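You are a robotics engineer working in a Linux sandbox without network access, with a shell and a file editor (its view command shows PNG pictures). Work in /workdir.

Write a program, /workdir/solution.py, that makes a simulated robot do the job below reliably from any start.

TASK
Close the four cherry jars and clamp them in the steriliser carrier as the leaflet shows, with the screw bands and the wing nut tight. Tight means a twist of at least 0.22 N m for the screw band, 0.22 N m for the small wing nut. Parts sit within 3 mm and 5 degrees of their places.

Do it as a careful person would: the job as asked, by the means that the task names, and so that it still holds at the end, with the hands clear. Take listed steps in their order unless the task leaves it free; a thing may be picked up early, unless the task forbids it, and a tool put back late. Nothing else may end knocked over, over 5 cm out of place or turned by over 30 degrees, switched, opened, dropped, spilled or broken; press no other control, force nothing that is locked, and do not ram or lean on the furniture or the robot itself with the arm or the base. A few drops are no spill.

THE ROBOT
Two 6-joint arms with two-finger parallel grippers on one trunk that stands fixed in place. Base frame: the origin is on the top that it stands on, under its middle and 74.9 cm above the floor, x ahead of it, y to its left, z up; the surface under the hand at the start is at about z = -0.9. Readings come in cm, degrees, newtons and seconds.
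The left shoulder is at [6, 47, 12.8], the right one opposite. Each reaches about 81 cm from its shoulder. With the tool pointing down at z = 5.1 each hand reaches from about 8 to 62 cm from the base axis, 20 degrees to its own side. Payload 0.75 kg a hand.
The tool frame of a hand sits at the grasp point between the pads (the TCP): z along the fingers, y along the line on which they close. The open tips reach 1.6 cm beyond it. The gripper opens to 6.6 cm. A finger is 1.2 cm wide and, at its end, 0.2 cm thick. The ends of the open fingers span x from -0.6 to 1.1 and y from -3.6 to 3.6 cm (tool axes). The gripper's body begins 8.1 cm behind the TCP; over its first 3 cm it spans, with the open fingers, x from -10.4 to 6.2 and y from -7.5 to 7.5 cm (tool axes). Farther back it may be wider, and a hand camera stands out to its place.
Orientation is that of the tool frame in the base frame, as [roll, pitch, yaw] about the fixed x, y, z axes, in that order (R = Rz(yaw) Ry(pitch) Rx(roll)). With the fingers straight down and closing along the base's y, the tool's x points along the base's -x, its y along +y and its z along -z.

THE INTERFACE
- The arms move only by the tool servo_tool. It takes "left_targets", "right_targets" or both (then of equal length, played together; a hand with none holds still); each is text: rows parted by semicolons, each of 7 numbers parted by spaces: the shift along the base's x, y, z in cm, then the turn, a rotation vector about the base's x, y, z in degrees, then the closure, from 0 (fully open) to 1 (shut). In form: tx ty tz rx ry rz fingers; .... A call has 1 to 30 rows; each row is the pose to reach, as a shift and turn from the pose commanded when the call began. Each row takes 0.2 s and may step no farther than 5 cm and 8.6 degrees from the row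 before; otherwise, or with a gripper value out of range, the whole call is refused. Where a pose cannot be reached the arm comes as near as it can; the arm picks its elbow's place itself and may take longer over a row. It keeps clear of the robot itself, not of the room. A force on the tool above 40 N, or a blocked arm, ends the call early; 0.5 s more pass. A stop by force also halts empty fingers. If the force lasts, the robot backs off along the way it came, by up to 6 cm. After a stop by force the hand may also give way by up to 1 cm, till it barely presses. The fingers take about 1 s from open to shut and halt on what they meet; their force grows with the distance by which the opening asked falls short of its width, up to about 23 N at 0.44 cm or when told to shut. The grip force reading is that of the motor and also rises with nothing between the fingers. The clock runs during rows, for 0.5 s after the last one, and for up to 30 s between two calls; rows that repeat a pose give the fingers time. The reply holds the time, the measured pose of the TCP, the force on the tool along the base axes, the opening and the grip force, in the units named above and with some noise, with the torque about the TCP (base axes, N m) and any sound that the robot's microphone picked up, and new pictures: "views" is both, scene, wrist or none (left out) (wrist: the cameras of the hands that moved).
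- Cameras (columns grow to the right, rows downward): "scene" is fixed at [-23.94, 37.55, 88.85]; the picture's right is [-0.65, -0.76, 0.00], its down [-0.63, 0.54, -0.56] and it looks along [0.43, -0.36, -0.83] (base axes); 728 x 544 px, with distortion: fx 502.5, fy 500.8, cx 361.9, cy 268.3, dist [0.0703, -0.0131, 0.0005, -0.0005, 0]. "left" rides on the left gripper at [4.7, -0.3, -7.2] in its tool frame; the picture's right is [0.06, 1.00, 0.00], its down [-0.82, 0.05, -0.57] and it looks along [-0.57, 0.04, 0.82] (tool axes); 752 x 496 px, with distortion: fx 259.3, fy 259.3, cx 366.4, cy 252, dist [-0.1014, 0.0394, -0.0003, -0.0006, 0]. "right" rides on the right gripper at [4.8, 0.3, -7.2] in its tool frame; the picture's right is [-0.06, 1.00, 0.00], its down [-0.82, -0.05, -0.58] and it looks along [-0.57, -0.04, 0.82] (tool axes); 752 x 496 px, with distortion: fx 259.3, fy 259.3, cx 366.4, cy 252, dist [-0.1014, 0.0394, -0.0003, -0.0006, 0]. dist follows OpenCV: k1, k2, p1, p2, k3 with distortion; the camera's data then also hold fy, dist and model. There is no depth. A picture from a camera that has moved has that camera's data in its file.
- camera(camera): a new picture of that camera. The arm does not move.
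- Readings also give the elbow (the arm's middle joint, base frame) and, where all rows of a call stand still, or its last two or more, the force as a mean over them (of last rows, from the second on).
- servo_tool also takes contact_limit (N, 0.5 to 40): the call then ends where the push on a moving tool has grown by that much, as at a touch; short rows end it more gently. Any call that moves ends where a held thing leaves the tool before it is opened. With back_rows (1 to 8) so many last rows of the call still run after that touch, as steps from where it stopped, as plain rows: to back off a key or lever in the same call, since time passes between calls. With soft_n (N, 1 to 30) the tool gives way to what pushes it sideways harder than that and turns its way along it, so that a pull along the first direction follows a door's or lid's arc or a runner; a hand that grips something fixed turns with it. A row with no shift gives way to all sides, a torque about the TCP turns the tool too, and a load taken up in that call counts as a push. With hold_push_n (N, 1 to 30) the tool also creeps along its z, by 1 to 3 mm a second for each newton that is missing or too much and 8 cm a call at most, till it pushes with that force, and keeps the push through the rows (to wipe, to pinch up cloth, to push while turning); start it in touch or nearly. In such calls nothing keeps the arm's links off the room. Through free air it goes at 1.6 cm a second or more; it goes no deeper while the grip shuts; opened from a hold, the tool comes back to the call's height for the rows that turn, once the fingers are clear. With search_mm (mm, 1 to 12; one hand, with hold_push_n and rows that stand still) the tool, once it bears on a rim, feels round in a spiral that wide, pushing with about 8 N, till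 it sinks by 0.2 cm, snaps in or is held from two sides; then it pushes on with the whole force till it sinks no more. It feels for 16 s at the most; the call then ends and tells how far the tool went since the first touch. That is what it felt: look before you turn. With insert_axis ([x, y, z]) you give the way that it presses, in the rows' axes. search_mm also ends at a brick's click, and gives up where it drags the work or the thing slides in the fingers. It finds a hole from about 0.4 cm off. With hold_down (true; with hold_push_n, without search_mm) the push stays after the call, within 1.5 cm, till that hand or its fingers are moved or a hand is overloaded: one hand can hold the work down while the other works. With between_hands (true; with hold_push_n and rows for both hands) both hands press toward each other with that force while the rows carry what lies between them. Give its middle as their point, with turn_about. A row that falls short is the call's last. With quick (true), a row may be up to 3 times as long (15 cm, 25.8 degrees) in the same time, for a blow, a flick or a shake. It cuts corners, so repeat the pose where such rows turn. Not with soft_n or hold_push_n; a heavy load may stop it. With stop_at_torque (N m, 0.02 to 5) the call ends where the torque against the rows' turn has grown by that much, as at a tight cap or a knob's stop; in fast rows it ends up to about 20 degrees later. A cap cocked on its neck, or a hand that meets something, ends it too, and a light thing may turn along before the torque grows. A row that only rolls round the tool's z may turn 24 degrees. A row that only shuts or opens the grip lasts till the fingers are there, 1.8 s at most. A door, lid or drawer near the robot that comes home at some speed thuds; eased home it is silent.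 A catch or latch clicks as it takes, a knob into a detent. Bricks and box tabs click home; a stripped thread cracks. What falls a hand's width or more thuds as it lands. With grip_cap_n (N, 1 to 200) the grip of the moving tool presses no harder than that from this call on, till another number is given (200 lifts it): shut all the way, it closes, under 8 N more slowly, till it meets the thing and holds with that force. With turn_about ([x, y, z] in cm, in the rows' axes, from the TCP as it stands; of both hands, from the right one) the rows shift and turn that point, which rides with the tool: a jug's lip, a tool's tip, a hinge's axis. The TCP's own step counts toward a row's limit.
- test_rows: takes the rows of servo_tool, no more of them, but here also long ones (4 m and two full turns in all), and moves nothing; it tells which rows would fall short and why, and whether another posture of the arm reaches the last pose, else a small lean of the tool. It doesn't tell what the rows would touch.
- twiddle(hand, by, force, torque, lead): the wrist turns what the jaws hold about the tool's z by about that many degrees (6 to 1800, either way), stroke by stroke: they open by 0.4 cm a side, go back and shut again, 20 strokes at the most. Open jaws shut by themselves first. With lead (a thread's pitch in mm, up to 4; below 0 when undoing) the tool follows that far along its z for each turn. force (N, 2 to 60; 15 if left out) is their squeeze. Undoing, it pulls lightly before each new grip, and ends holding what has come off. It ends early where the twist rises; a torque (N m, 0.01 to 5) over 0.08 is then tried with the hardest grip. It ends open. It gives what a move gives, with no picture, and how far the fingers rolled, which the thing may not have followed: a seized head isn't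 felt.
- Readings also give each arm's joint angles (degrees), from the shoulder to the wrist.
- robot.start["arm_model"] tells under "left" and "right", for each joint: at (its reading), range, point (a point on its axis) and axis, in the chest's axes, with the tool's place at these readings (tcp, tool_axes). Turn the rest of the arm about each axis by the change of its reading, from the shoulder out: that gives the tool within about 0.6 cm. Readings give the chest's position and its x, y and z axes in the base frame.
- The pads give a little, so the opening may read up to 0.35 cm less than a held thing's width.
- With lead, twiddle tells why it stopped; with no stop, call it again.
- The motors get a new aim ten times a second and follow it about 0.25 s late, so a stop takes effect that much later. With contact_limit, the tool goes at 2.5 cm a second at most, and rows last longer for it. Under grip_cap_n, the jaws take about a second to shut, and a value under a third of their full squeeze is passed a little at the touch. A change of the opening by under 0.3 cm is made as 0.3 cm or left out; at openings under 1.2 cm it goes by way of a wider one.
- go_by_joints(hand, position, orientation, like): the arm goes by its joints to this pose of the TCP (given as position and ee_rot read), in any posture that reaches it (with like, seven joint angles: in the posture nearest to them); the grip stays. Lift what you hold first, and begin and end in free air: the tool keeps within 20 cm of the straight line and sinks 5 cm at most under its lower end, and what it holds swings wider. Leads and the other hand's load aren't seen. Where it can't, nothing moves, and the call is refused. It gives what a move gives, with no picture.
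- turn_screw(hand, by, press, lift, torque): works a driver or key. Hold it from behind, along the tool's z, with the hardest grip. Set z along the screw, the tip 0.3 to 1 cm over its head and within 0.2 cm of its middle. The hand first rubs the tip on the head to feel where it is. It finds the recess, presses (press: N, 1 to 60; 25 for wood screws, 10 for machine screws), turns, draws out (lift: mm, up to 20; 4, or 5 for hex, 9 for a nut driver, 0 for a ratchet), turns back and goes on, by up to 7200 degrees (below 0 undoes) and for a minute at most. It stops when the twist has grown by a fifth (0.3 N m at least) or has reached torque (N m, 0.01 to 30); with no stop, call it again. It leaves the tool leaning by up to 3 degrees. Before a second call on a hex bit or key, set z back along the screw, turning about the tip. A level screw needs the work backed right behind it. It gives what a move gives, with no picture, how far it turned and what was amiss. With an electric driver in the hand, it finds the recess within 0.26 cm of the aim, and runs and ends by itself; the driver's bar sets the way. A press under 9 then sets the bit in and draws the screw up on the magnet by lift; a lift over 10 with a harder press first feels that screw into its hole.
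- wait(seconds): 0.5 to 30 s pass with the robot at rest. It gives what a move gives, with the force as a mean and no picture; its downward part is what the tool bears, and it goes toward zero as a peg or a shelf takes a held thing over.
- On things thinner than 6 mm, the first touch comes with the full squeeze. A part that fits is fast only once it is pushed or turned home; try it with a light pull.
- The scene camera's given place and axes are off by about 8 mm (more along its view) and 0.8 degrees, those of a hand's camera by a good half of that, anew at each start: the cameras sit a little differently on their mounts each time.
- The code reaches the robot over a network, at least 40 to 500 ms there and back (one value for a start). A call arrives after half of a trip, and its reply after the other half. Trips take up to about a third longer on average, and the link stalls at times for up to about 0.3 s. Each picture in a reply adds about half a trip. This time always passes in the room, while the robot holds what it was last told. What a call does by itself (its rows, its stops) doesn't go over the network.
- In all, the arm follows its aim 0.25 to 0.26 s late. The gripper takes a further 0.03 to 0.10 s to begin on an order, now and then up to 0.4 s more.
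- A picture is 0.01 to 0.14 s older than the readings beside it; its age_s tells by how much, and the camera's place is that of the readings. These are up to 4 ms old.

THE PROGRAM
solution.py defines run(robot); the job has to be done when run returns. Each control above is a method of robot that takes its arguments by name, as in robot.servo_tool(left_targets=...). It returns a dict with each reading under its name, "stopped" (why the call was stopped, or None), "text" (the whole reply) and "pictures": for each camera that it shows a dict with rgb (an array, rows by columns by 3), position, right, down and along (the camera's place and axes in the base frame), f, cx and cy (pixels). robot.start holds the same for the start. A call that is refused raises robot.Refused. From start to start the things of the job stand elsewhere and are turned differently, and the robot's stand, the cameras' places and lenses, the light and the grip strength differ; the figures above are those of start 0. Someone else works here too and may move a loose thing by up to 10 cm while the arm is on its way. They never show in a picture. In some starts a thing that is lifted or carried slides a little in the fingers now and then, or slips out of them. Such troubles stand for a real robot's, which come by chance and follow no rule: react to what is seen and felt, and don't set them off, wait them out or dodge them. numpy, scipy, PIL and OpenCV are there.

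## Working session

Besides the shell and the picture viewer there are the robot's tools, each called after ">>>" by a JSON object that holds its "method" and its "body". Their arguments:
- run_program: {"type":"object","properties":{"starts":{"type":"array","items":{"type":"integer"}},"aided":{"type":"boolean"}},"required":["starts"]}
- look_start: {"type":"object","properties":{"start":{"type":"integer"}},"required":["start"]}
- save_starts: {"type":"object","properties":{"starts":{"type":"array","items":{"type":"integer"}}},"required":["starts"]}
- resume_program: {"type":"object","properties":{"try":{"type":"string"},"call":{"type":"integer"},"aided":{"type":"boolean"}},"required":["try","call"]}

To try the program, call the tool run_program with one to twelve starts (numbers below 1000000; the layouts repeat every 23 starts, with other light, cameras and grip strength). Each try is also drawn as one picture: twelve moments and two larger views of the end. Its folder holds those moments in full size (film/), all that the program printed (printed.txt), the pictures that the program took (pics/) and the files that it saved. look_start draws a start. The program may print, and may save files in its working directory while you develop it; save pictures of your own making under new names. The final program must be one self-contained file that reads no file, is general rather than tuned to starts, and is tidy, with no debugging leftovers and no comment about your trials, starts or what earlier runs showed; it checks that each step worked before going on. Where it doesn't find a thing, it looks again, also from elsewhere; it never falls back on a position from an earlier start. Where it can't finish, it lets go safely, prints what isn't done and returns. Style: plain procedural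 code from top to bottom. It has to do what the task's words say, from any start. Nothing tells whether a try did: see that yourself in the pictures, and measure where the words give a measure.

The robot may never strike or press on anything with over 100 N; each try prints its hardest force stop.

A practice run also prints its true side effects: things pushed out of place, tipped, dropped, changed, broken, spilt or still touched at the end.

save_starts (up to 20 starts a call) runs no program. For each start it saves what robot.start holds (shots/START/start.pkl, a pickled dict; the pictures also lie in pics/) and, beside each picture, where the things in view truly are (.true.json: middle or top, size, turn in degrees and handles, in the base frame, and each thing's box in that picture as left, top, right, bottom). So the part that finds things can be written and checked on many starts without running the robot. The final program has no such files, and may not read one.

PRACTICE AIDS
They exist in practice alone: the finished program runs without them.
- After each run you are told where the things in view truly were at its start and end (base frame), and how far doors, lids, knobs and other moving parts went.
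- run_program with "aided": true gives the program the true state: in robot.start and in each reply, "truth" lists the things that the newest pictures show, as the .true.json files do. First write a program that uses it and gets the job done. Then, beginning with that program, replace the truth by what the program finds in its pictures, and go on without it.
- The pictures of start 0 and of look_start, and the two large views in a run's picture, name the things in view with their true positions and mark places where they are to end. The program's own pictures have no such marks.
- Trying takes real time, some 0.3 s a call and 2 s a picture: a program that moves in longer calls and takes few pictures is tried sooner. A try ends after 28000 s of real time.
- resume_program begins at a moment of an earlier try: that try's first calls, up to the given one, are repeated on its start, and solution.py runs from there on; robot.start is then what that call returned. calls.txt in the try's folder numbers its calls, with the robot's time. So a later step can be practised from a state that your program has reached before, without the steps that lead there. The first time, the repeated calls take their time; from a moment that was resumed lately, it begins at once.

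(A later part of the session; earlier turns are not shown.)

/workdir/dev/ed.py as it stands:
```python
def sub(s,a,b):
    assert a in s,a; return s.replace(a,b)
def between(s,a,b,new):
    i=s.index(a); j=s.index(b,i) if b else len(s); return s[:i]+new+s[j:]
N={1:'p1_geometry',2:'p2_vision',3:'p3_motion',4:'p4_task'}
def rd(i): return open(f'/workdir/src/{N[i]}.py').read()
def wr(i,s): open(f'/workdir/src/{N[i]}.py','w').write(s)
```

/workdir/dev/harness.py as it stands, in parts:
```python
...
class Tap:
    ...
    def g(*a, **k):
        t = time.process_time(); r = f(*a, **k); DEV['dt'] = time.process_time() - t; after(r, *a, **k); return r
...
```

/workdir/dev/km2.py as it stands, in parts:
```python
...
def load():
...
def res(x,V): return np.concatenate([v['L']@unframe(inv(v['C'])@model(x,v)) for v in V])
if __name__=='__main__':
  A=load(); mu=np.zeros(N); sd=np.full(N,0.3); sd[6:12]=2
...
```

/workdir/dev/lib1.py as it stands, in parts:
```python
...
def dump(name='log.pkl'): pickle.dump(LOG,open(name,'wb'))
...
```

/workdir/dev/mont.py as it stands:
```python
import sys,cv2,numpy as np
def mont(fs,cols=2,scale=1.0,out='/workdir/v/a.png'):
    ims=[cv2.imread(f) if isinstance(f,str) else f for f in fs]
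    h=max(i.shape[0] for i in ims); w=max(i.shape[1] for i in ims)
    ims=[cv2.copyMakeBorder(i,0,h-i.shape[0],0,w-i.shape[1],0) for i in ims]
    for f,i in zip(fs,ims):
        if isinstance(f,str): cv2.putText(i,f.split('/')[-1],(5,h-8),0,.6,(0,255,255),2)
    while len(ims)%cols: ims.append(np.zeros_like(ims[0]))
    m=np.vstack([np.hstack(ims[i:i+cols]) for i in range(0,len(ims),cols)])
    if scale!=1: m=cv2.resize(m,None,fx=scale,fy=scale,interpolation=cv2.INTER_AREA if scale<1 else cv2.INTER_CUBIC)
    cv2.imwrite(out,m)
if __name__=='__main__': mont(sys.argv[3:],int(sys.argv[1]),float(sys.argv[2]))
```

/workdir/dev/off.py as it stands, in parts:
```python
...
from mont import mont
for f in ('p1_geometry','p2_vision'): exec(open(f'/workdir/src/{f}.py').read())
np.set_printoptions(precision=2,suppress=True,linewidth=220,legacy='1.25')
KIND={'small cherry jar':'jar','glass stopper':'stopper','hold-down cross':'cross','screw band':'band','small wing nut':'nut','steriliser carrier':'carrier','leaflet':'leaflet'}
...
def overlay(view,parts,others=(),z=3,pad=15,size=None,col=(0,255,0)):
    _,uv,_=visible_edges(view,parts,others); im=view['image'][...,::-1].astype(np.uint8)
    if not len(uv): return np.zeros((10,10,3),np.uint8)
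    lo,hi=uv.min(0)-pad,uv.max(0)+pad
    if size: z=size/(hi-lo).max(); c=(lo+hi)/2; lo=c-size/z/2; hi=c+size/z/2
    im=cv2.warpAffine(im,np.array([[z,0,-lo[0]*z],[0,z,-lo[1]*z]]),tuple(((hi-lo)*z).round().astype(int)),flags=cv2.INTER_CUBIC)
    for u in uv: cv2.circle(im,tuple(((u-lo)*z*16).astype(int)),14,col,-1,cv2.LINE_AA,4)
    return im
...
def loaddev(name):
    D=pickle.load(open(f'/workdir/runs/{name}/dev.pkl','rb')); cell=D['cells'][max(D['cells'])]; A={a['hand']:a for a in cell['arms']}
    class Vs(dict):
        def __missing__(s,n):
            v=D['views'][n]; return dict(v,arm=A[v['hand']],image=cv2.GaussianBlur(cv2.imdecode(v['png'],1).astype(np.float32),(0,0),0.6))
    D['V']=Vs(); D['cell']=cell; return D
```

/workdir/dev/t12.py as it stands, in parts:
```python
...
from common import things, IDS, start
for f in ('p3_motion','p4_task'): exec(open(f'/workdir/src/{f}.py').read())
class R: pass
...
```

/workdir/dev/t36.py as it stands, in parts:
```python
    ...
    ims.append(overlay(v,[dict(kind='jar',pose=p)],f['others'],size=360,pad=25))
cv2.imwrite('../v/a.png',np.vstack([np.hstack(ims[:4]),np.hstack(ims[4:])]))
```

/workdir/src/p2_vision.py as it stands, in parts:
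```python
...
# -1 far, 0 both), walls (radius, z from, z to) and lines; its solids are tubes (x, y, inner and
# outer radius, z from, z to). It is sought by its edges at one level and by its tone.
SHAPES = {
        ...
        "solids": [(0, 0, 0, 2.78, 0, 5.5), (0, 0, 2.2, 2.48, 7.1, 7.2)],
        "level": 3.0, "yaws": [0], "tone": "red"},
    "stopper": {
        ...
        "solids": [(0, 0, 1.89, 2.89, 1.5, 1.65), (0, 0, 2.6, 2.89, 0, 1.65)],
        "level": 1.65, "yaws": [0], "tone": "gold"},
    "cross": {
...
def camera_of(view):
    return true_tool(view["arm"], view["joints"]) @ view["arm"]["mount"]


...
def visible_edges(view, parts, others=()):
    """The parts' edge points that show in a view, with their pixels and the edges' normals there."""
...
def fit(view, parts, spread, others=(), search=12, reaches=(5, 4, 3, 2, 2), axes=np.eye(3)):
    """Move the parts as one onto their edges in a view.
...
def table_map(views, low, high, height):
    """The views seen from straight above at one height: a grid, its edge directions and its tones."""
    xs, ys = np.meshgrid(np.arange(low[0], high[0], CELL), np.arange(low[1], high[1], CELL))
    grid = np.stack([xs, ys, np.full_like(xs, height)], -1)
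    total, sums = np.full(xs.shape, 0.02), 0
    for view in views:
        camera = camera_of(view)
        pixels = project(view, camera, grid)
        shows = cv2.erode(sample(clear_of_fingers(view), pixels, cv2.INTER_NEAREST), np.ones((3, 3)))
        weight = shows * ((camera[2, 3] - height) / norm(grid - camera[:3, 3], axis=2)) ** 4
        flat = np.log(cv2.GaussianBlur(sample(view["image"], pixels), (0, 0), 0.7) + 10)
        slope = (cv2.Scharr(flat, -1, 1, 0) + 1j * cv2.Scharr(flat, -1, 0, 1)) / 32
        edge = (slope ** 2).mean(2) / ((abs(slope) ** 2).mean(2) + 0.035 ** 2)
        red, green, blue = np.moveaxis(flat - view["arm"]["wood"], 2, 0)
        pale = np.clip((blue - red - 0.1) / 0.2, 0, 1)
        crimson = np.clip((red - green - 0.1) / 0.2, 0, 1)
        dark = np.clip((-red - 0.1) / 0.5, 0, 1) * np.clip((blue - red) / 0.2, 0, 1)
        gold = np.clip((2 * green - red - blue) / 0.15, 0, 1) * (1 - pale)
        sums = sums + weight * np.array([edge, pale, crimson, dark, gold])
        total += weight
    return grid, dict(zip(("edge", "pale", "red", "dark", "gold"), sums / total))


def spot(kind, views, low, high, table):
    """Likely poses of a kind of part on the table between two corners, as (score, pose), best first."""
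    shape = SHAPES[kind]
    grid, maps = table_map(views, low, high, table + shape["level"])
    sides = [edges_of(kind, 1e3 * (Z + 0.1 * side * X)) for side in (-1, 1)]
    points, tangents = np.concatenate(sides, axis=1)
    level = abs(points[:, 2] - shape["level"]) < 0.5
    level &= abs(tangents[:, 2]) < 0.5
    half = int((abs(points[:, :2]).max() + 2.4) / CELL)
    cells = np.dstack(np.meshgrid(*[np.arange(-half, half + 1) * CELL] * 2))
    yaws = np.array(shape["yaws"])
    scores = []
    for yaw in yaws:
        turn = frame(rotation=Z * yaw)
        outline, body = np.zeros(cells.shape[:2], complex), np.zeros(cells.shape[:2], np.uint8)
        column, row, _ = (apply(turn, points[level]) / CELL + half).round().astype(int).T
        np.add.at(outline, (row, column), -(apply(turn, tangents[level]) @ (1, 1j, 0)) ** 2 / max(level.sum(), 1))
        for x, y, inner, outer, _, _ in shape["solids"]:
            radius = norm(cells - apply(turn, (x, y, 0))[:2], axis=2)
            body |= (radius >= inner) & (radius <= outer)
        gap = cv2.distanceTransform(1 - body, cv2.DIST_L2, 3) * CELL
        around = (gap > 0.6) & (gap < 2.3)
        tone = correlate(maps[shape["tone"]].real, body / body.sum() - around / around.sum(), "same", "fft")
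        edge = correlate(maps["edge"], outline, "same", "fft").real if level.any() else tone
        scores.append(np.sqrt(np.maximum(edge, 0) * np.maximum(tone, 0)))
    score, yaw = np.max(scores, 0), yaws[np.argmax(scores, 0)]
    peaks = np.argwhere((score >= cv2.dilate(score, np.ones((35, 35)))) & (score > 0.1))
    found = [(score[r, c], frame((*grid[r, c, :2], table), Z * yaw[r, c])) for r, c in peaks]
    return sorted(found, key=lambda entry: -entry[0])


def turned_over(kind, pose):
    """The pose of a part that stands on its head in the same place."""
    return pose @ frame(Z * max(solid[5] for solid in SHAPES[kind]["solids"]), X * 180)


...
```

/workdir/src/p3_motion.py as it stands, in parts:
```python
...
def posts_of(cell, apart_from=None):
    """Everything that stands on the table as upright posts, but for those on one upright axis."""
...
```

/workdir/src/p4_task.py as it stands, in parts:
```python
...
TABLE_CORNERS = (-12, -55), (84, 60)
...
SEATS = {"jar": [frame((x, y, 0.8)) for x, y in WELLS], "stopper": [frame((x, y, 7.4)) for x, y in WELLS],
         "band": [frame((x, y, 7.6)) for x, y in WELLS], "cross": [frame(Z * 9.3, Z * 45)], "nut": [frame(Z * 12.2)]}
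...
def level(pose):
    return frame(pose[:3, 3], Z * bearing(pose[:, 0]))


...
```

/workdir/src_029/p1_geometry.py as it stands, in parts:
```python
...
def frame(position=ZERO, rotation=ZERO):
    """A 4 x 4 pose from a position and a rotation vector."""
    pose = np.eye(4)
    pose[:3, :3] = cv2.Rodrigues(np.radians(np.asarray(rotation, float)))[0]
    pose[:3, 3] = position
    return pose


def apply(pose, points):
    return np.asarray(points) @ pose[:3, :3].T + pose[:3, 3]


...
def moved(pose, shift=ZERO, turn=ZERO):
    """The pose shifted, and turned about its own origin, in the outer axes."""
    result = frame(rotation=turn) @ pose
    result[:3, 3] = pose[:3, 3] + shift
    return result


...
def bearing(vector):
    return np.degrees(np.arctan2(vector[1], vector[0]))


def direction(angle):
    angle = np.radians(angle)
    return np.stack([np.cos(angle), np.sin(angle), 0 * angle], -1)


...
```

View /workdir/v/a.png

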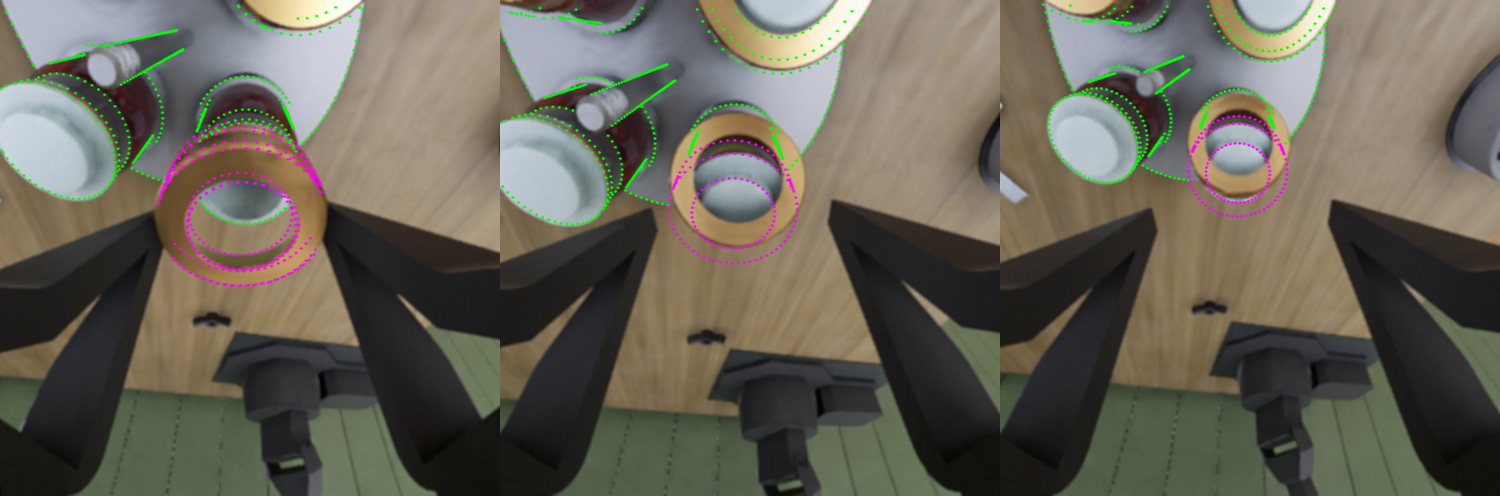

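```bash
cd /workdir && for p in 23:116 27:112 29:106 29:154 44:118 44:200 26:147 26:314; do s=${p%:*}; n=${p#*:}; echo "== $p"; grep -E "ROUTE|fit pick|!!|shut 2" runs/030_start$s/trace.txt | awk -v n=$n '$1<=n' | tac | sed '/ROUTE/q' | tac | sed 's/  */ /g; s/d \[[^]]*\]//; s/cpu.*lean/lean/; s/pick>//' | cut -c1-130; done; grep -h "!!.*left the tool" runs/02[79]_*/trace.txt runs/030_*/trace.txt | cut -c1-70
```

```text
== 23:116
110 t240 ROUTE jar [40.2 42.2] merit 2.84 lean 0 [0.2 0.5 0.44 0.16 0.05 0.33]
112 t245 fit close_in jar [40.8 42.53 -0.33] yaw -0  share 0.83 TRUE [41.2, 42.2] -0.2 yaw 117.0 tilt 0
114 t248 fit close_in jar [41.16 42.56 -0.32] yaw -0  share 0.07 TRUE [46.7, 42.0] -0.2 yaw 117.0 tilt 0
== 27:112
106 t190 ROUTE jar [16.6 36.2] merit 2.50 lean 8 [0.2 0.53 0.43 0.12 0.05 0.29]
108 t196 fit close_in jar [16.47 36.25 -1.11] yaw -45  share 0.72 TRUE [17.1, 36.2] -1.0 yaw 165.0 tilt 0
110 t198 fit close_in jar [16.83 36.18 -1.1 ] yaw -45  share 0.03 TRUE [9.7, 30.1] -1.0 yaw 166.0 tilt 0
== 29:106
100 t203 ROUTE jar [ 9. 22.] merit 2.89 lean 0 [0.2 0.55 0.47 0.1 0.11 0.26]
102 t208 fit close_in jar [ 8.81 22.02 -0.39] yaw -75  share 0.77 TRUE [9.1, 22.2] -0.1 yaw -107.0 tilt 0
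104 t211 fit close_in jar [ 9.1 21.62 -0.4 ] yaw -75  share 0.04 TRUE [15.8, 20.7] -0.1 yaw -106.0 tilt 0
== 29:154
152 t298 ROUTE jar [8. 7.2] merit 2.10 lean 16 [0.2 0.64 0.5 0.11 0.12 0.27]
== 44:118
113 t218 ROUTE jar [33.6 13.6] merit 1.50 lean 32 [0.2 0.5 0.42 0.1 0.13 0.25]
116 t228 fit close_in jar [33.48 13.28 -0.64] yaw 60  share 0.38 TRUE [33.0, 13.8] -0.4 yaw 118.0 tilt 0
== 44:200
194 t356 ROUTE stopper [ 33.8 -44. ] merit 2.95 lean 0 [0.2 0.5 0.42 0.1 0.13 0.25]
196 t362 fit close_in stopper [ 33.74 -43.89 -0.6 ] yaw -0  share 1.00 TRUE [33.6, -43.7] -0.4 yaw -45.0 tilt 0
198 t364 fit close_in stopper [ 33.52 -43.79 -0.6 ] yaw -0  share 0.06 TRUE [29.4, -46.6] -0.4 yaw -48.0 tilt 0
== 26:147
141 t254 ROUTE stopper [ 11. -17.2] merit 2.98 lean 0 [0.23 0.53 0.42 0.15 0.09 0.26]
143 t262 fit close_in stopper [ 10.98 -17.19 -0.35] yaw 90  share 1.00 TRUE [10.8, -17.0] -0.3 yaw -46.0 tilt 0
145 t264 fit close_in stopper [ 10.98 -17.19 -0.35] yaw 90  share 0.00 TRUE [4.1, -10.6] -0.3 yaw -44.0 tilt 0
== 26:314
312 t539 ROUTE ban merit 2.99 lean 0 [0.24 0.55 0.47 0.14 0.07 0.26]
471 t865 !! travel stopped in row 6 (right hand): the held thing left 
169 t338 !! travel stopped in row 11 (right hand): the held thing left
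255 t498 !! pick>turn_over>travel stopped in row 5 (left hand): the he
731 t1205 !! travel stopped in row 7 (left hand): the held thing left 
195 t370 !! pick>look stopped in row 1 (right hand): the held thing le
235 t432 !! travel stopped in row 5 (right hand): the held thing left 
60 t129 !! travel stopped in row 10 (left hand): the held thing left t
```

```bash
cd /workdir/dev && cat > t37.py <<'E'
from off import *
for f in ('p3_motion','p4_task'): exec(open(f'/workdir/src/{f}.py').read())
D=loaddev('030_start26'); L={l[0]:l for l in D['log']}
ns=[n for n in sorted(D['views']) if 262<n<=288 and 'scan' in L[n][2]]; print(ns)
views=[D['V'][n] for n in ns]; tb=D['cell']['table']
print([(round(s,2),p[:2,3]) for s,p in spot('band',views,*TABLE_CORNERS,tb)[:8]])
grid,maps=table_map(views,(0,-45),(60,0),tb+1.65)
a=np.hstack([np.repeat((np.clip(abs(maps[k]),0,1)*255).astype(np.uint8)[...,None],3,2) for k in ('gold','edge','pale')])
b=np.hstack([v['image'][...,::-1].astype(np.uint8) for v in (views[2],views[3])])
cv2.imwrite('../v/a.png',np.vstack([cv2.resize(a,(b.shape[1],int(a.shape[0]*b.shape[1]/a.shape[1]))),b]))
E
OMP_NUM_THREADS=1 python3 t37.py
```

```text
[266, 268, 270, 272, 274, 276, 278, 280, 282, 284, 286, 288]
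[(0.2, array([14.6, 57.4])), (0.18, array([ 79., -51.])), (0.17, array([ 80.6, -27. ])), (0.16, array([ 33.2, -13.6])), (0.15, array([ 22.4, -23.2])), (0.14, array([49.2, 20.2])), (0.14, array([13. , 31.2])), (0.14, array([81.2, 22.2]))]
```

View /workdir/v/a.png

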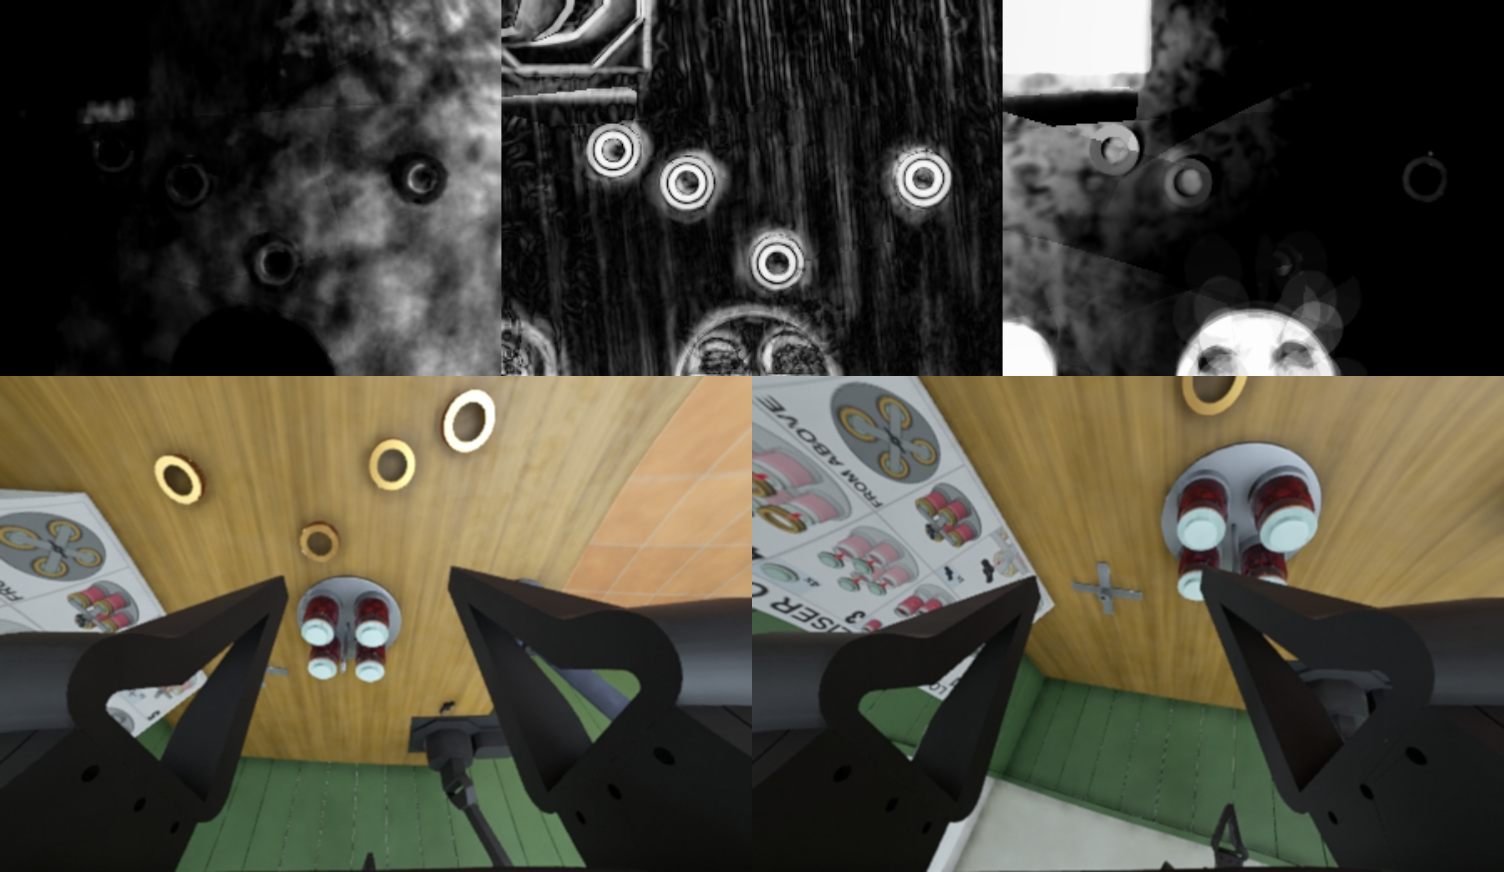

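```bash
cd /workdir/dev && cat > t38.py <<'E'
"""detection dataset: for each survey and first look, edge and tone scores at true parts and at other peaks"""
from off import *
import glob
for f in ('p3_motion','p4_task'): exec(open(f'/workdir/src/{f}.py').read())
def sets(run):
    D=loaddev(run); L={l[0]:l for l in D['log']}; out=[]; cur=[]
    for n in sorted(D['views']):
        w=L[n][2]
        if 'scan' in w or 'circle' in w: cur.append(n)
        else:
            if cur: out.append(('survey',cur)); cur=[]
            if w=='pick>look' and 'travel' in L[n-1][2]: out.append(('first',[n]))
        if len(cur)==12 and cur[0]>60: out.append(('survey',cur)); cur=[]
    return D,out
def truth_of(D,ns):
    T={}
    for n in ns:
        for t in D['views'][n]['truth']:
            if t['tilt']<5 or 'leaflet' in t['name']: T[(t['name'],round(t['centre'][0]),round(t['centre'][1]))]=t
    return [(KIND[t['name']],np.array(t['centre'])) for t in T.values()]
if __name__=='__main__':
    src=open('/workdir/src/p2_vision.py').read(); a=src.index('def spot('); b=src.index('def turned_over')
    exec(src[a:b].replace('def spot(','def spot_e(').replace('np.sqrt(np.maximum(edge, 0) * np.maximum(tone, 0))','edge'))
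    R=[]
    for d in sorted(glob.glob('/workdir/runs/02[79]_*')+glob.glob('/workdir/runs/030_*'))[int(sys.argv[1])::2]:
        run=d.split('/')[-1]; D,S=sets(run); tb=D['cell']['table']
        for what,ns in [s for s in S if s[0]=='survey'][:2]:
            views=[D['V'][n] for n in ns]; T=truth_of(D,ns); cell=D['cells'][min(n for n in D['cells'] if n>ns[-1])]
            posts=posts_of(dict(cell,loose=[p for p in cell['loose'] if p['kind']=='leaflet']))
            for kind in SEATS:
                for nm,fn in (('both',spot),('edge',spot_e)):
                    if nm=='edge' and kind in('jar','cross'): continue
                    F=[(s,p[:3,3]) for s,p in fn(kind,views,*TABLE_CORNERS,tb) if (norm(posts[:,:2]-p[:2,3],axis=1)-posts[:,2]).min()>.5]
                    tr=[c for k,c in T if k==kind and norm(c[:2]-cell['carrier'][:2,3])>9]
                    ts=[max([s for s,p in F if norm(p[:2]-c[:2])<2.2]+[0]) for c in tr]
                    fs=[(s,p[:2],[k for k,c in T if norm(p[:2]-c[:2])<3.5]) for s,p in F if all(norm(p[:2]-c[:2])>2.2 for c in tr)][:12]
                    R.append((run,ns[-1],kind,nm,ts,fs))
    pickle.dump(R,open(f'det{sys.argv[1]}.pkl','wb'))
E
export OMP_NUM_THREADS=1; (python3 t38.py 0 & python3 t38.py 1; wait) 2>&1 | tail -5; cat > t39.py <<'E'
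import pickle,numpy as np
np.set_printoptions(precision=2,suppress=True,linewidth=200)
R=pickle.load(open('det0.pkl','rb'))+pickle.load(open('det1.pkl','rb'))
for key in sorted({r[2:4] for r in R}):
    rs=[r for r in R if r[2:4]==key]; ts=np.sort(np.concatenate([r[4] for r in rs]))
    fs=sorted([(s,p) for r in rs for s,p,k in r[5] if not k],key=lambda e:-e[0]); fi=[(s,p) for s,p in fs if 0<p[0]<66 and abs(p[1])<53]; fo=sorted([(round(float(s),2),k[0]) for r in rs for s,p,k in r[5] if k],reverse=True)
    print(key,len(ts),'true',ts[:8],np.median(ts).round(2),'false',np.array([s for s,p in fs[:3]]),'inside',[(round(float(s),2),*p.round().astype(int).tolist()) for s,p in fi[:3]],'other',fo[:2])
E
python3 t39.py
```

```text
('band', 'both') 221 true [0.   0.   0.   0.   0.11 0.15 0.18 0.2 ] 0.84 false [0.21 0.21 0.21] inside [(0.19, 14, 53), (0.19, 14, 53), (0.19, 15, 52)] other [(0.23, 'stopper'), (0.22, 'stopper')]
('band', 'edge') 221 true [0.78 0.79 0.79 0.79 0.8  0.8  0.8  0.81] 0.9 false [0.57 0.32 0.32] inside [(0.57, 19, -8), (0.32, 15, 38), (0.32, 14, -38)] other [(0.63, 'stopper'), (0.61, 'stopper')]
('cross', 'both') 57 true [0.84 0.85 0.85 0.85 0.85 0.86 0.86 0.86] 0.9 false [0.28 0.25 0.25] inside [(0.25, 15, 37), (0.25, 2, 37), (0.25, 15, 44)] other [(0.2, 'nut'), (0.16, 'nut')]
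('jar', 'both') 166 true [0.   0.44 0.47 0.5  0.5  0.5  0.5  0.51] 0.65 false [0.55 0.5  0.41] inside [(0.55, 20, -51), (0.5, 21, -52)] other [(0.51, 'jar'), (0.12, 'band')]
('nut', 'both') 59 true [0.51 0.57 0.57 0.58 0.58 0.58 0.58 0.61] 0.72 false [0.45 0.44 0.43] inside [(0.38, 6, -37), (0.38, 16, 47), (0.37, 4, -37)] other [(0.28, 'cross'), (0.28, 'cross')]
('nut', 'edge') 59 true [0.51 0.52 0.56 0.57 0.57 0.57 0.57 0.59] 0.64 false [0.42 0.39 0.39] inside [(0.39, 8, 4), (0.35, 49, 45), (0.33, 16, 48)] other [(0.5, 'jar'), (0.45, 'jar')]
('stopper', 'both') 207 true [0.84 0.84 0.84 0.85 0.86 0.86 0.87 0.88] 0.95 false [0.73 0.44 0.44] inside [(0.73, 19, -8), (0.44, 14, 38), (0.44, 14, 38)] other [(0.48, 'band'), (0.47, 'band')]
('stopper', 'edge') 207 true [0.82 0.83 0.85 0.87 0.88 0.88 0.89 0.89] 0.93 false [0.88 0.39 0.39] inside [(0.88, 19, -8), (0.39, 14, 38), (0.39, 15, 38)] other [(0.81, 'band'), (0.81, 'band')]
```

```bash
cd /workdir/dev && python3 - <<'E'
exec(open('ed.py').read())
s=rd(2)
s=sub(s,'"level": 3.0, "yaws": [0], "tone": "red"}','"level": 5.66, "yaws": [0], "tone": "red"}')
s=sub(s,'"level": 1.65, "yaws": [0], "tone": "gold"}','"level": 1.65, "yaws": [0], "tone": None}')
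s=sub(s,"It is sought by its edges at one level and by its tone.","It is sought by its edges at one level and by its tone, if it has one.")
s=sub(s,'''        gold = np.clip((2 * green - red - blue) / 0.15, 0, 1) * (1 - pale)
        sums = sums + weight * np.array([edge, pale, crimson, dark, gold])
''','''        sums = sums + weight * np.array([edge, pale, crimson, dark])
''')
s=sub(s,'("edge", "pale", "red", "dark", "gold")','("edge", "pale", "red", "dark")')
s=sub(s,'''        tone = correlate(maps[shape["tone"]].real, body / body.sum() - around / around.sum(), "same", "fft")
        edge = correlate(maps["edge"], outline, "same", "fft").real if level.any() else tone
''','''        edge = tone = correlate(maps["edge"], outline, "same", "fft").real
        if shape["tone"]:
            tone = correlate(maps[shape["tone"]].real, body / body.sum() - around / around.sum(), "same", "fft")
''')
s=sub(s," / max(level.sum(), 1))"," / level.sum())")
wr(2,s)
E
cat > t40.py <<'E'
from t38 import *
R=[]
for d in sorted(glob.glob('/workdir/runs/02[79]_*')+glob.glob('/workdir/runs/030_*'))[int(sys.argv[1])::2]:
    run=d.split('/')[-1]; D,S=sets(run); tb=D['cell']['table']
    for what,ns in S[:1]+[s for s in S if s[0]=='first']:
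        views=[D['V'][n] for n in ns]; T=truth_of(D,ns); cell=D['cells'][min(n for n in D['cells'] if n>ns[-1]-(what=='first'))]
        if what=='survey':
            posts=posts_of(dict(cell,loose=[p for p in cell['loose'] if p['kind']=='leaflet'])); kind='jar'
            F=[(s,p[:3,3]) for s,p in spot(kind,views,*TABLE_CORNERS,tb) if (norm(posts[:,:2]-p[:2,3],axis=1)-posts[:,2]).min()>.5]
            tr=[c for k,c in T if k==kind]
        else:
            if not cell.get('tried'): continue
            (kind,*_),place=cell['tried'][-1]; F=[(s,p[:3,3]) for s,p in spot(kind,views,place-14,place+14,tb)]
            tr=[c for k,c in T if k==kind and norm(c[:2]-place[:2])<3]
        ts=[max([s for s,p in F if norm(p[:2]-c[:2])<1.6]+[0]) for c in tr]
        if ts and min(ts)<.5: print(run,ns[-1],what,kind,ts)
        R.append((run,ns[-1],kind,what,ts,[(s,p[:2],[k for k,c in T if norm(p[:2]-c[:2])<3.5]) for s,p in F if all(norm(p[:2]-c[:2])>2.2 for k,c in T if k==kind)][:12]))
pickle.dump(R,open(f'det{sys.argv[1]}.pkl','wb'))
E
export OMP_NUM_THREADS=1; (python3 t40.py 0 & python3 t40.py 1; wait) 2>&1 | tail -15 | cut -c1-150; python3 t39.py
```

```text
027_start4 50 survey jar [0.3475778453990384, 0.4070491370181561, 0.5831317710828395, 0.49546130878269096]
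027_start8 100 survey jar [0.6112928876653633, 0.6230291023257762, 0, 0.6170275917727918]
029_start1 50 survey jar [0.255756999901349, 0.5957504485632977, 0.2829086423480424, 0.6299245524975148]
029_start1 90 first jar [0.4625850498034227]
029_start14 50 survey jar [0.21076026062225636, 0.532289408877522, 0.5588676146944203, 0.4580275889327399]
029_start16 50 survey jar [0.5107221789169623, 0.3571341279082037, 0, 0.5757488028102746]
029_start20 50 survey jar [0.5064234361739965, 0.5865518647833985, 0.47491052212537166, 0.3973621294971709]
029_start22 50 survey jar [0.2906465582114542, 0.6149755769579436, 0.4223828623364489, 0.5039308879021783]
030_start23 50 survey jar [0.6417197976753422, 0.5101065964276297, 0.49341887962894865, 0.43567242150607693]
030_start26 50 survey jar [0.6494947400353548, 0.6009783339661182, 0.3677929205221813, 0.5347035103240104]
030_start29 50 survey jar [0.36676475658061547, 0.4528941297592581, 0.5162527883716092, 0.42417281971683635]
030_start29 154 first jar [0.3186946431898322]
030_start31 50 survey jar [0.5960042220079961, 0.5494599819155014, 0, 0.5515848682575477]
030_start31 131 first jar [0]
030_start42 50 survey jar [0.5095737482798318, 0.5621416643725241, 0.4782684881577436, 0.5953305857938895]
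('band', 'first') 87 true [0.79 0.79 0.81 0.81 0.81 0.81 0.83 0.83] 0.91 false [0.34 0.29 0.28] inside [(0.34, 57, -19), (0.29, 40, -1), (0.27, 4, 0)] other [(0.4, 'stopper'), (0.34, 'jar')]
('cross', 'first') 21 true [0.78 0.9  0.92 0.92 0.92 0.93 0.93 0.93] 0.94 false [0.29 0.29 0.29] inside [(0.29, 62, 11), (0.29, 62, 4), (0.27, 62, -3)] other []
('jar', 'first') 105 true [0.   0.   0.   0.32 0.46 0.48 0.52 0.57] 0.79 false [0.66 0.6  0.6 ] inside [(0.66, 42, 20), (0.6, 41, 11), (0.6, 15, 11)] other [(0.57, 'jar'), (0.56, 'jar')]
('jar', 'survey') 144 true [0. 0. 0. 0. 0. 0. 0. 0.] 0.52 false [0.45 0.42 0.39] inside [(0.45, 11, 33), (0.42, 11, 33), (0.39, 0, 32)] other [(0.28, 'jar')]
('nut', 'first') 27 true [0.   0.   0.   0.   0.51 0.59 0.65 0.68] 0.75 false [0.44 0.44 0.42] inside [(0.44, 0, 1), (0.44, 11, 45), (0.42, 16, 51)] other [(0.46, 'jar'), (0.41, 'jar')]
('stopper', 'first') 93 true [0.72 0.72 0.79 0.84 0.86 0.91 0.91 0.91] 0.96 false [0.9  0.78 0.75] inside [(0.9, 25, -8), (0.78, 19, -8), (0.75, 19, -8)] other [(0.64, 'band'), (0.43, 'band')]
```

```bash
cd /workdir/dev && python3 - <<'E'
exec(open('ed.py').read())
s=rd(2)
s=sub(s,'"level": 5.66, "yaws": [0], "tone": "red"}','"level": 3.0, "yaws": [0], "tone": "red"}')
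s=sub(s,"It is sought by its edges at one level and by its tone, if it has one.","It is sought by its edges at one level, by its tone, or by both.")
s=sub(s,'''        edge = tone = correlate(maps["edge"], outline, "same", "fft").real
        if shape["tone"]:
            tone = correlate(maps[shape["tone"]].real, body / body.sum() - around / around.sum(), "same", "fft")
        scores.append(np.sqrt(np.maximum(edge, 0) * np.maximum(tone, 0)))
''','''        patterns = {"edge": outline, shape["tone"]: body / body.sum() - around / around.sum()}
        cues = [correlate(maps[name], pattern, "same", "fft").real for name, pattern in patterns.items() if name and pattern.any()]
        scores.append(np.maximum(cues, 0).prod(0) ** (1 / len(cues)))
''')
s=sub(s," / level.sum())"," / max(level.sum(), 1))")
wr(2,s)
E
cat > t41.py <<'E'
from t38 import *
D,S=sets('030_start31'); tb=D['cell']['table']; ims=[]
def lying(place,yaw): return frame(place+2.8*Z,Z*yaw)@frame(rotation=Y*90)@frame(-2.9*Z)
for what,ns in [s for s in S if s[1][0]>150][:6]:
    views=[D['V'][n] for n in ns]; c=np.array([15,33.4,0])
    F=spot('jar',views,c-14,c+14,tb); place=F[0][1][:3,3]
    views=sorted(views,key=lambda v:norm(camera_of(v)[:3,3]-place)+100*(len(visible_edges(v,[dict(kind='jar',pose=frame(place))])[0])<150))[:2]
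    for v in views:
        t=time.time(); away=direction(bearing(place-camera_of(v)[:3,3]))
        up=max((fit(v,[dict(kind='jar',pose=frame(place+k*away))],[.7,.7,.1,.1,.1,6],search=12) for k in (-2,-1,0,1,2)),key=lambda r:r[1])
        ly=sorted((fit(v,[dict(kind='jar',pose=lying(place,y))],[.7,.7,.1,.1,.1,10],search=16) for y in range(0,360,15)),key=lambda r:-r[1])
        print(what,v['n'],'%.2f'%F[0][0],place,'up %.2f'%up[1],'lying',[(round(float(r[1]),2),round(bearing(r[0][:,2]))) for r in ly[:5]],apply(ly[0][0],3.6*Z),'%.1fs'%(time.time()-t))
        ims.append(overlay(v,[dict(kind='jar',pose=ly[0][0])],size=300,pad=15))
ims=(ims+[ims[0]*0]*10)[:10]
cv2.imwrite('../v/a.png',np.vstack([np.hstack(ims[:5]),np.hstack(ims[5:])]))
E
OMP_NUM_THREADS=1 python3 t41.py
```

```text
survey 156 0.41 [13.6  32.6  -0.92] up 0.56 lying [(0.76, 35), (0.7, 28), (0.7, -137), (0.69, 48), (0.66, 100)] [14.44 34.2   1.87] 0.9s
survey 158 0.41 [13.6  32.6  -0.92] up 0.49 lying [(0.78, 73), (0.69, 48), (0.63, 59), (0.63, 135), (0.63, -13)] [14.33 32.41  1.83] 0.9s
first 180 0.68 [13.8  33.2  -0.92] up 0.46 lying [(0.7, 31), (0.56, -149), (0.41, 120), (0.37, 43), (0.34, -159)] [14.58 33.66  1.88] 0.7s
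survey 209 0.61 [13.2  32.8  -0.92] up 0.52 lying [(0.71, 31), (0.58, 35), (0.52, -134), (0.49, -148), (0.45, -34)] [14.49 33.58  1.77] 0.7s
survey 189 0.61 [13.2  32.8  -0.92] up 0.43 lying [(0.65, 70), (0.63, 156), (0.62, 49), (0.62, -9), (0.6, 88)] [14.15 32.45  1.84] 0.7s
first 211 0.68 [13.8  33.2  -0.92] up 0.44 lying [(0.71, 31), (0.53, -149), (0.41, 12), (0.37, 40), (0.35, -159)] [14.61 33.64  1.88] 0.8s
survey 234 0.55 [14.   33.4  -0.92] up 0.47 lying [(0.74, -149), (0.7, 31), (0.56, -157), (0.55, -143), (0.53, 120)] [13.27 33.01  1.84] 0.7s
survey 232 0.55 [14.   33.4  -0.92] up 0.52 lying [(0.61, -55), (0.54, -50), (0.54, 30), (0.52, 25), (0.49, 44)] [14.02 34.49  1.89] 0.8s
first 242 0.68 [13.6  33.2  -0.92] up 0.43 lying [(0.71, 31), (0.56, -149), (0.45, 122), (0.43, 18), (0.39, -72)] [14.55 33.67  1.87] 0.7s
```

View /workdir/v/a.png

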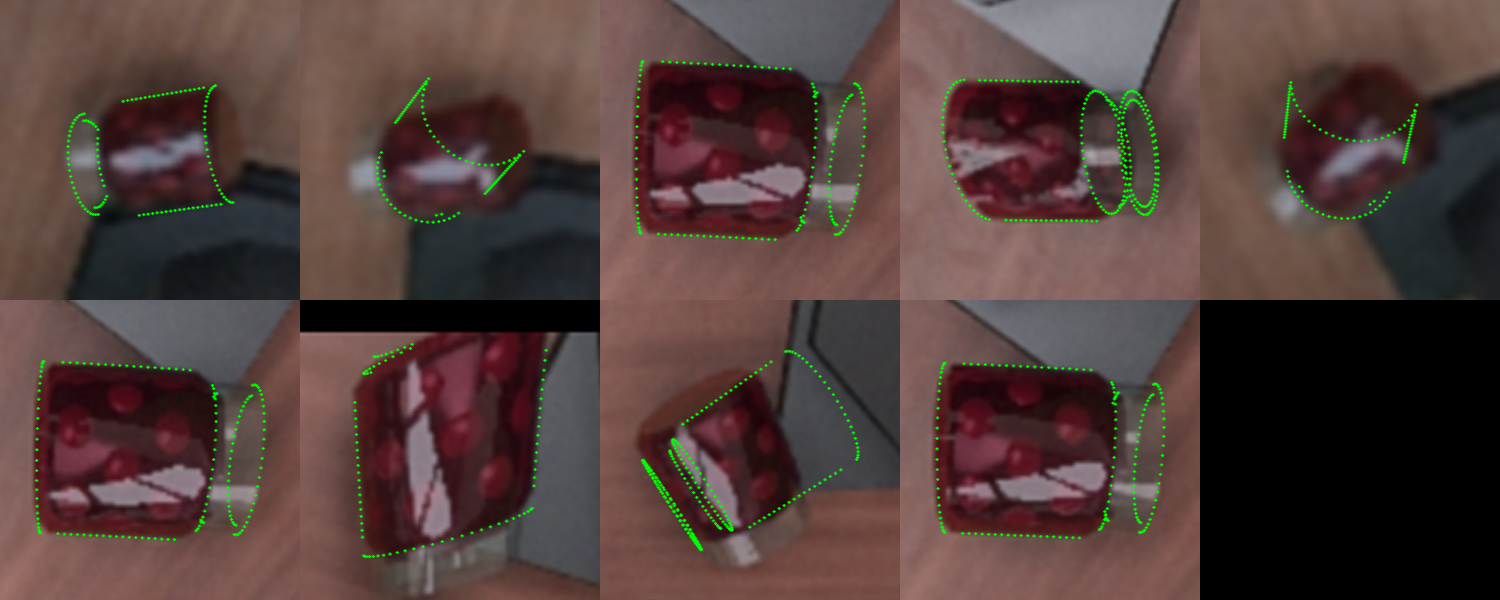

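```bash
cd /workdir/dev && cat > t42.py <<'E'
"""collect in-hand views with truth"""
from off import *
import glob
R=[]
for d in sorted(glob.glob('/workdir/runs/02[79]_*')+glob.glob('/workdir/runs/03*_*')):
    run=d.split('/')[-1]; D=loaddev(run); F=D['fits']; seen=set()
    for f in F:
        if 'insert>in_hand' in f['where'] and f['n'] not in seen:
            n=f['n']; seen.add(n); k=f['parts'][0]['kind']; car=[g for g in F if g['n']==n and 'assembly' in g['where']]; tr=D['views'][n]['truth']
            c=[t for t in tr if 'carrier' in t['name']]; ts=[t for t in tr if k in t['name']]
            if not(car and c and ts): continue
            t=min(ts,key=lambda t:norm(t['centre']-f['pose'][:3,3])); c=c[0]
            true=np.array(t['centre'])-[*c['centre'][:2],c['foot_top_z'][0]]+car[0]['pose'][:3,3]
            v=dict(D['V'][n]); v.pop('image'); R.append(dict(run=run,n=n,kind=k,guess=f['parts'][0]['pose'],axes=f['k']['axes'],true=true,tilt=t['tilt'],view=v))
pickle.dump(R,open('inhand.pkl','wb')); print(len(R))
E
cat > t43.py <<'E'
from off import *
R=pickle.load(open('inhand.pkl','rb')); H={'jar':3.6,'stopper':.95,'band':.82,'cross':1.1,'nut':.9}; S={}
for r in R:
    v=dict(r['view']); v['image']=cv2.GaussianBlur(cv2.imdecode(v['png'],1).astype(np.float32),(0,0),0.6); k=r['kind']
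    fits=[fit(v,[dict(kind=k,pose=moved(r['guess'],-Z*s))],[.2,.1,.2,.5,1.5,3],search=20,axes=r['axes']) for s in (0,.4,.8)]
    sh=np.array([f[1] for f in fits]); E=np.array([apply(f[0],Z*H[k])-r['true'] for f in fits]); e=norm(E[:,:2],axis=1); b=1+sh[1:].argmax()
    S.setdefault(k,[]).append((sh[0],*E[0]))
    if sh[b]>sh[0] and norm(E[b]-E[0])>.15: print(r['run'],r['n'],k,'shares',sh[[0,b]],'xy err',e[[0,b]],'z',E[[0,b],2],'tilt',r['tilt'])
for k,s in S.items(): s=np.array(s); print(k,len(s),np.percentile(s[:,0],[0,5,50]),np.median(s[:,1:],0),np.percentile(abs(s[:,1:]),90,axis=0))
E
export OMP_NUM_THREADS=1; python3 t42.py && python3 t43.py
```

```text
709
027_start0 95 jar shares [0.7  0.81] xy err [0.02 0.03] z [ 0.28 -0.04] tilt 1
027_start0 103 jar shares [0.64 0.83] xy err [0.04 0.04] z [ 0.23 -0.  ] tilt 1
027_start1 170 jar shares [0.63 0.89] xy err [0.07 0.1 ] z [ 0.3  -0.04] tilt 2
027_start1 188 jar shares [0.55 0.62] xy err [0.31 0.11] z [ 0.08 -0.07] tilt 7
027_start1 197 jar shares [0.52 0.56] xy err [0.27 0.16] z [-0.02 -0.29] tilt 9
027_start1 207 jar shares [0.48 0.55] xy err [0.28 0.08] z [-0.02 -0.26] tilt 9
027_start12 106 jar shares [0.39 0.87] xy err [0.37 0.05] z [0.38 0.01] tilt 1
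027_start12 113 jar shares [0.61 0.88] xy err [0.18 0.05] z [ 0.13 -0.02] tilt 0
027_start12 119 jar shares [0.52 0.85] xy err [0.39 0.01] z [0.37 0.  ] tilt 0
027_start12 128 jar shares [0.58 0.86] xy err [0.17 0.02] z [ 0.19 -0.01] tilt 0
027_start12 137 jar shares [0.56 0.87] xy err [0.38 0.03] z [ 0.28 -0.05] tilt 0
027_start12 144 jar shares [0.51 0.87] xy err [0.28 0.06] z [ 0.4  -0.01] tilt 1
027_start12 152 jar shares [0.47 0.85] xy err [0.33 0.04] z [ 0.4  -0.01] tilt 1
027_start12 160 jar shares [0.56 0.86] xy err [0.2  0.05] z [ 0.26 -0.  ] tilt 0
027_start12 167 jar shares [0.6 0.9] xy err [0.16 0.04] z [0.18 0.02] tilt 0
027_start12 177 jar shares [0.5  0.88] xy err [0.34 0.01] z [ 0.37 -0.02] tilt 0
027_start12 184 jar shares [0.52 0.86] xy err [0.37 0.02] z [ 0.32 -0.03] tilt 0
027_start12 191 jar shares [0.56 0.86] xy err [0.28 0.04] z [0.28 0.01] tilt 0
027_start12 1183 nut shares [0.88 0.89] xy err [0.1  0.22] z [ 0.08 -0.11] tilt 1
027_start13 238 stopper shares [0.67 0.79] xy err [0.07 0.31] z [ 0.04 -0.15] tilt 1
027_start2 256 stopper shares [0.77 0.82] xy err [0.03 0.14] z [-0.05 -0.09] tilt 1
027_start7 1139 nut shares [0.88 0.89] xy err [0.06 0.12] z [ 0.1 -0.1] tilt 1
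027_start9 449 stopper shares [0.95 0.96] xy err [0.13 0.27] z [-0.03 -0.56] tilt 1
027_start9 457 stopper shares [0.89 0.96] xy err [0.08 0.22] z [-0.07 -0.58] tilt 1
027_start9 469 stopper shares [0.89 0.96] xy err [0.11 0.23] z [-0.06 -0.56] tilt 1
027_start9 485 stopper shares [0.89 0.96] xy err [0.04 0.06] z [ 0.03 -0.32] tilt 1
027_start9 493 stopper shares [0.94 0.96] xy err [0.08 0.15] z [-0.03 -0.45] tilt 0
027_start9 510 stopper shares [0.89 0.96] xy err [0.1  0.18] z [-0.  -0.5] tilt 2
027_start9 612 stopper shares [0.89 1.  ] xy err [0.1  0.09] z [-0.09 -0.43] tilt 1
027_start9 620 stopper shares [0.95 1.  ] xy err [0.11 0.09] z [-0.   -0.34] tilt 1
027_start9 629 stopper shares [0.89 0.95] xy err [0.14 0.13] z [-0.05 -0.39] tilt 1
027_start9 637 stopper shares [0.95 0.95] xy err [0.11 0.09] z [-0.06 -0.34] tilt 1
027_start9 647 stopper shares [0.89 0.95] xy err [0.12 0.05] z [-0.06 -0.3 ] tilt 2
027_start9 655 stopper shares [0.89 1.  ] xy err [0.18 0.11] z [-0.12 -0.37] tilt 2
027_start9 663 stopper shares [0.95 0.95] xy err [0.12 0.12] z [-0.06 -0.36] tilt 1
029_start1 305 stopper shares [0.59 0.84] xy err [0.59 0.93] z [-0.31 -0.63] tilt 14
029_start14 223 stopper shares [0.86 0.88] xy err [0.07 0.23] z [-0.26 -0.65] tilt 1
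029_start18 198 stopper shares [0.87 0.92] xy err [0.09 0.12] z [-0.01 -0.12] tilt 0
029_start19 745 cross shares [0.77 0.78] xy err [0.06 0.12] z [ 0.01 -0.19] tilt 0
029_start20 316 stopper shares [0.76 0.79] xy err [0.12 0.  ] z [-0.41 -0.64] tilt 1
029_start22 789 cross shares [0.77 0.78] xy err [0.04 0.09] z [ 0.05 -0.1 ] tilt 1
029_start22 797 cross shares [0.78 0.8 ] xy err [0.08 0.16] z [ 0.03 -0.15] tilt 0
029_start22 805 cross shares [0.78 0.82] xy err [0.   0.11] z [ 0.03 -0.12] tilt 0
029_start9 844 nut shares [0.84 0.85] xy err [0.07 0.15] z [-0.   -0.18] tilt 2
030_start23 526 band shares [0.57 0.65] xy err [0.06 0.16] z [-0.12 -0.3 ] tilt 2
030_start27 284 stopper shares [0.62 0.72] xy err [0.38 0.16] z [ 0.25 -0.02] tilt 3
030_start30 174 stopper shares [0.57 0.64] xy err [0.16 0.04] z [ 0.34 -0.28] tilt 12
030_start30 422 band shares [0.53 0.58] xy err [0.15 0.36] z [-0.06 -0.22] tilt 1
jar 175 [0.31 0.52 0.82] [ 0.02 -0.02  0.  ] [0.12 0.11 0.12]
stopper 310 [0.57 0.76 0.92] [-0.01 -0.03 -0.03] [0.1  0.12 0.15]
band 144 [0.46 0.56 0.78] [-0.    0.   -0.07] [0.1  0.11 0.19]
cross 47 [0.74 0.76 0.85] [ 0.04 -0.01  0.03] [0.11 0.11 0.11]
nut 33 [0.76 0.79 0.86] [ 0.04  0.01 -0.01] [0.1  0.06 0.14]
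```

```bash
cd /workdir/dev && python3 - <<'E'
exec(open('ed.py').read())
s=rd(2)
s=sub(s,"crimson = np.clip((red - green - 0.1) / 0.2, 0, 1)\n","crimson = np.clip((red - green - 0.1) / 0.2, 0, 1) * np.clip(-green / 0.4, 0, 1)\n")
wr(2,s)
t=open('t40.py').read()
t=sub(t,"            (kind,*_),place=cell['tried'][-1]; F=","            (kind,*_),place=cell['tried'][-1]\n            if kind!='jar': continue\n            F=")
t=t.replace("<1.6]","<3]").replace(">2.2 for",">3 for").replace("min(ts)<.5","min(ts)<.42")
open('t40.py','w').write(t)
E
export OMP_NUM_THREADS=1; (python3 t40.py 0 & python3 t40.py 1; wait) 2>&1 | tail -15 | cut -c1-150; python3 t39.py
```

```text
030_start27 162 first jar [0.41284690895269505]
030_start33 50 survey jar [0.6727991549440404, 0.6318641509204612, 0.6455289424157729, 0.39238391197658207]
030_start29 154 first jar [0.1093733457826548]
('jar', 'first') 105 true [0.11 0.41 0.44 0.45 0.53 0.57 0.62 0.65] 0.88 false [0.7  0.69 0.68] inside [(0.7, 13, 33), (0.69, 14, 33), (0.68, 14, 33)] other [(0.67, 'jar'), (0.28, 'jar')]
('jar', 'survey') 144 true [0.39 0.45 0.47 0.48 0.48 0.48 0.48 0.49] 0.64 false [0.56 0.5  0.41] inside [(0.56, 20, -51), (0.5, 21, -52)] other [(0.11, 'band'), (0.1, 'band')]
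```

```bash
cd /workdir/dev && python3 - <<'E'
from off import *
R=pickle.load(open('det0.pkl','rb'))+pickle.load(open('det1.pkl','rb'))
L=[(r[0],round(s,2),p) for r in R if r[3]=='survey' for s,p,k in r[5] if s>.3]; print(L)
a=loaddev(L[0][0])['V'][12]['image']; b=loaddev('030_start29')['V'][154]['image']
cv2.imwrite('../v/a.png',np.hstack([a,b])[...,::-1].astype(np.uint8))
E
```

```text
[('027_start12', 0.5, array([ 20.6, -52.2])), ('027_start12', 0.31, array([24. , 53.4])), ('027_start4', 0.41, array([ 20. , -53.4])), ('029_start1', 0.41, array([ 76. , -50.4])), ('029_start1', 0.35, array([ 25.2, -53.6])), ('029_start14', 0.56, array([ 20.4, -51.4])), ('029_start20', 0.32, array([ 23.2, -53.6])), ('030_start29', 0.41, array([ 19.6, -53.6])), ('027_start1', 0.41, array([ 77. , -50.8])), ('027_start1', 0.33, array([ 25.2, -53.6])), ('027_start13', 0.4, array([29.8, 54.8])), ('027_start9', 0.38, array([ 19.8, -53.6])), ('029_start9', 0.37, array([ 19.6, -53.4]))]Traceback (most recent call last):
  File "<stdin>", line 4, in <module>
  File "/workdir/dev/off.py", line 45, in __missing__
    v=D['views'][n]; return dict(v,arm=A[v['hand']],image=cv2.GaussianBlur(cv2.imdecode(v['png'],1).astype(np.float32),(0,0),0.6))
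      ~~~~~~~~~~^^^
KeyError: 12
```

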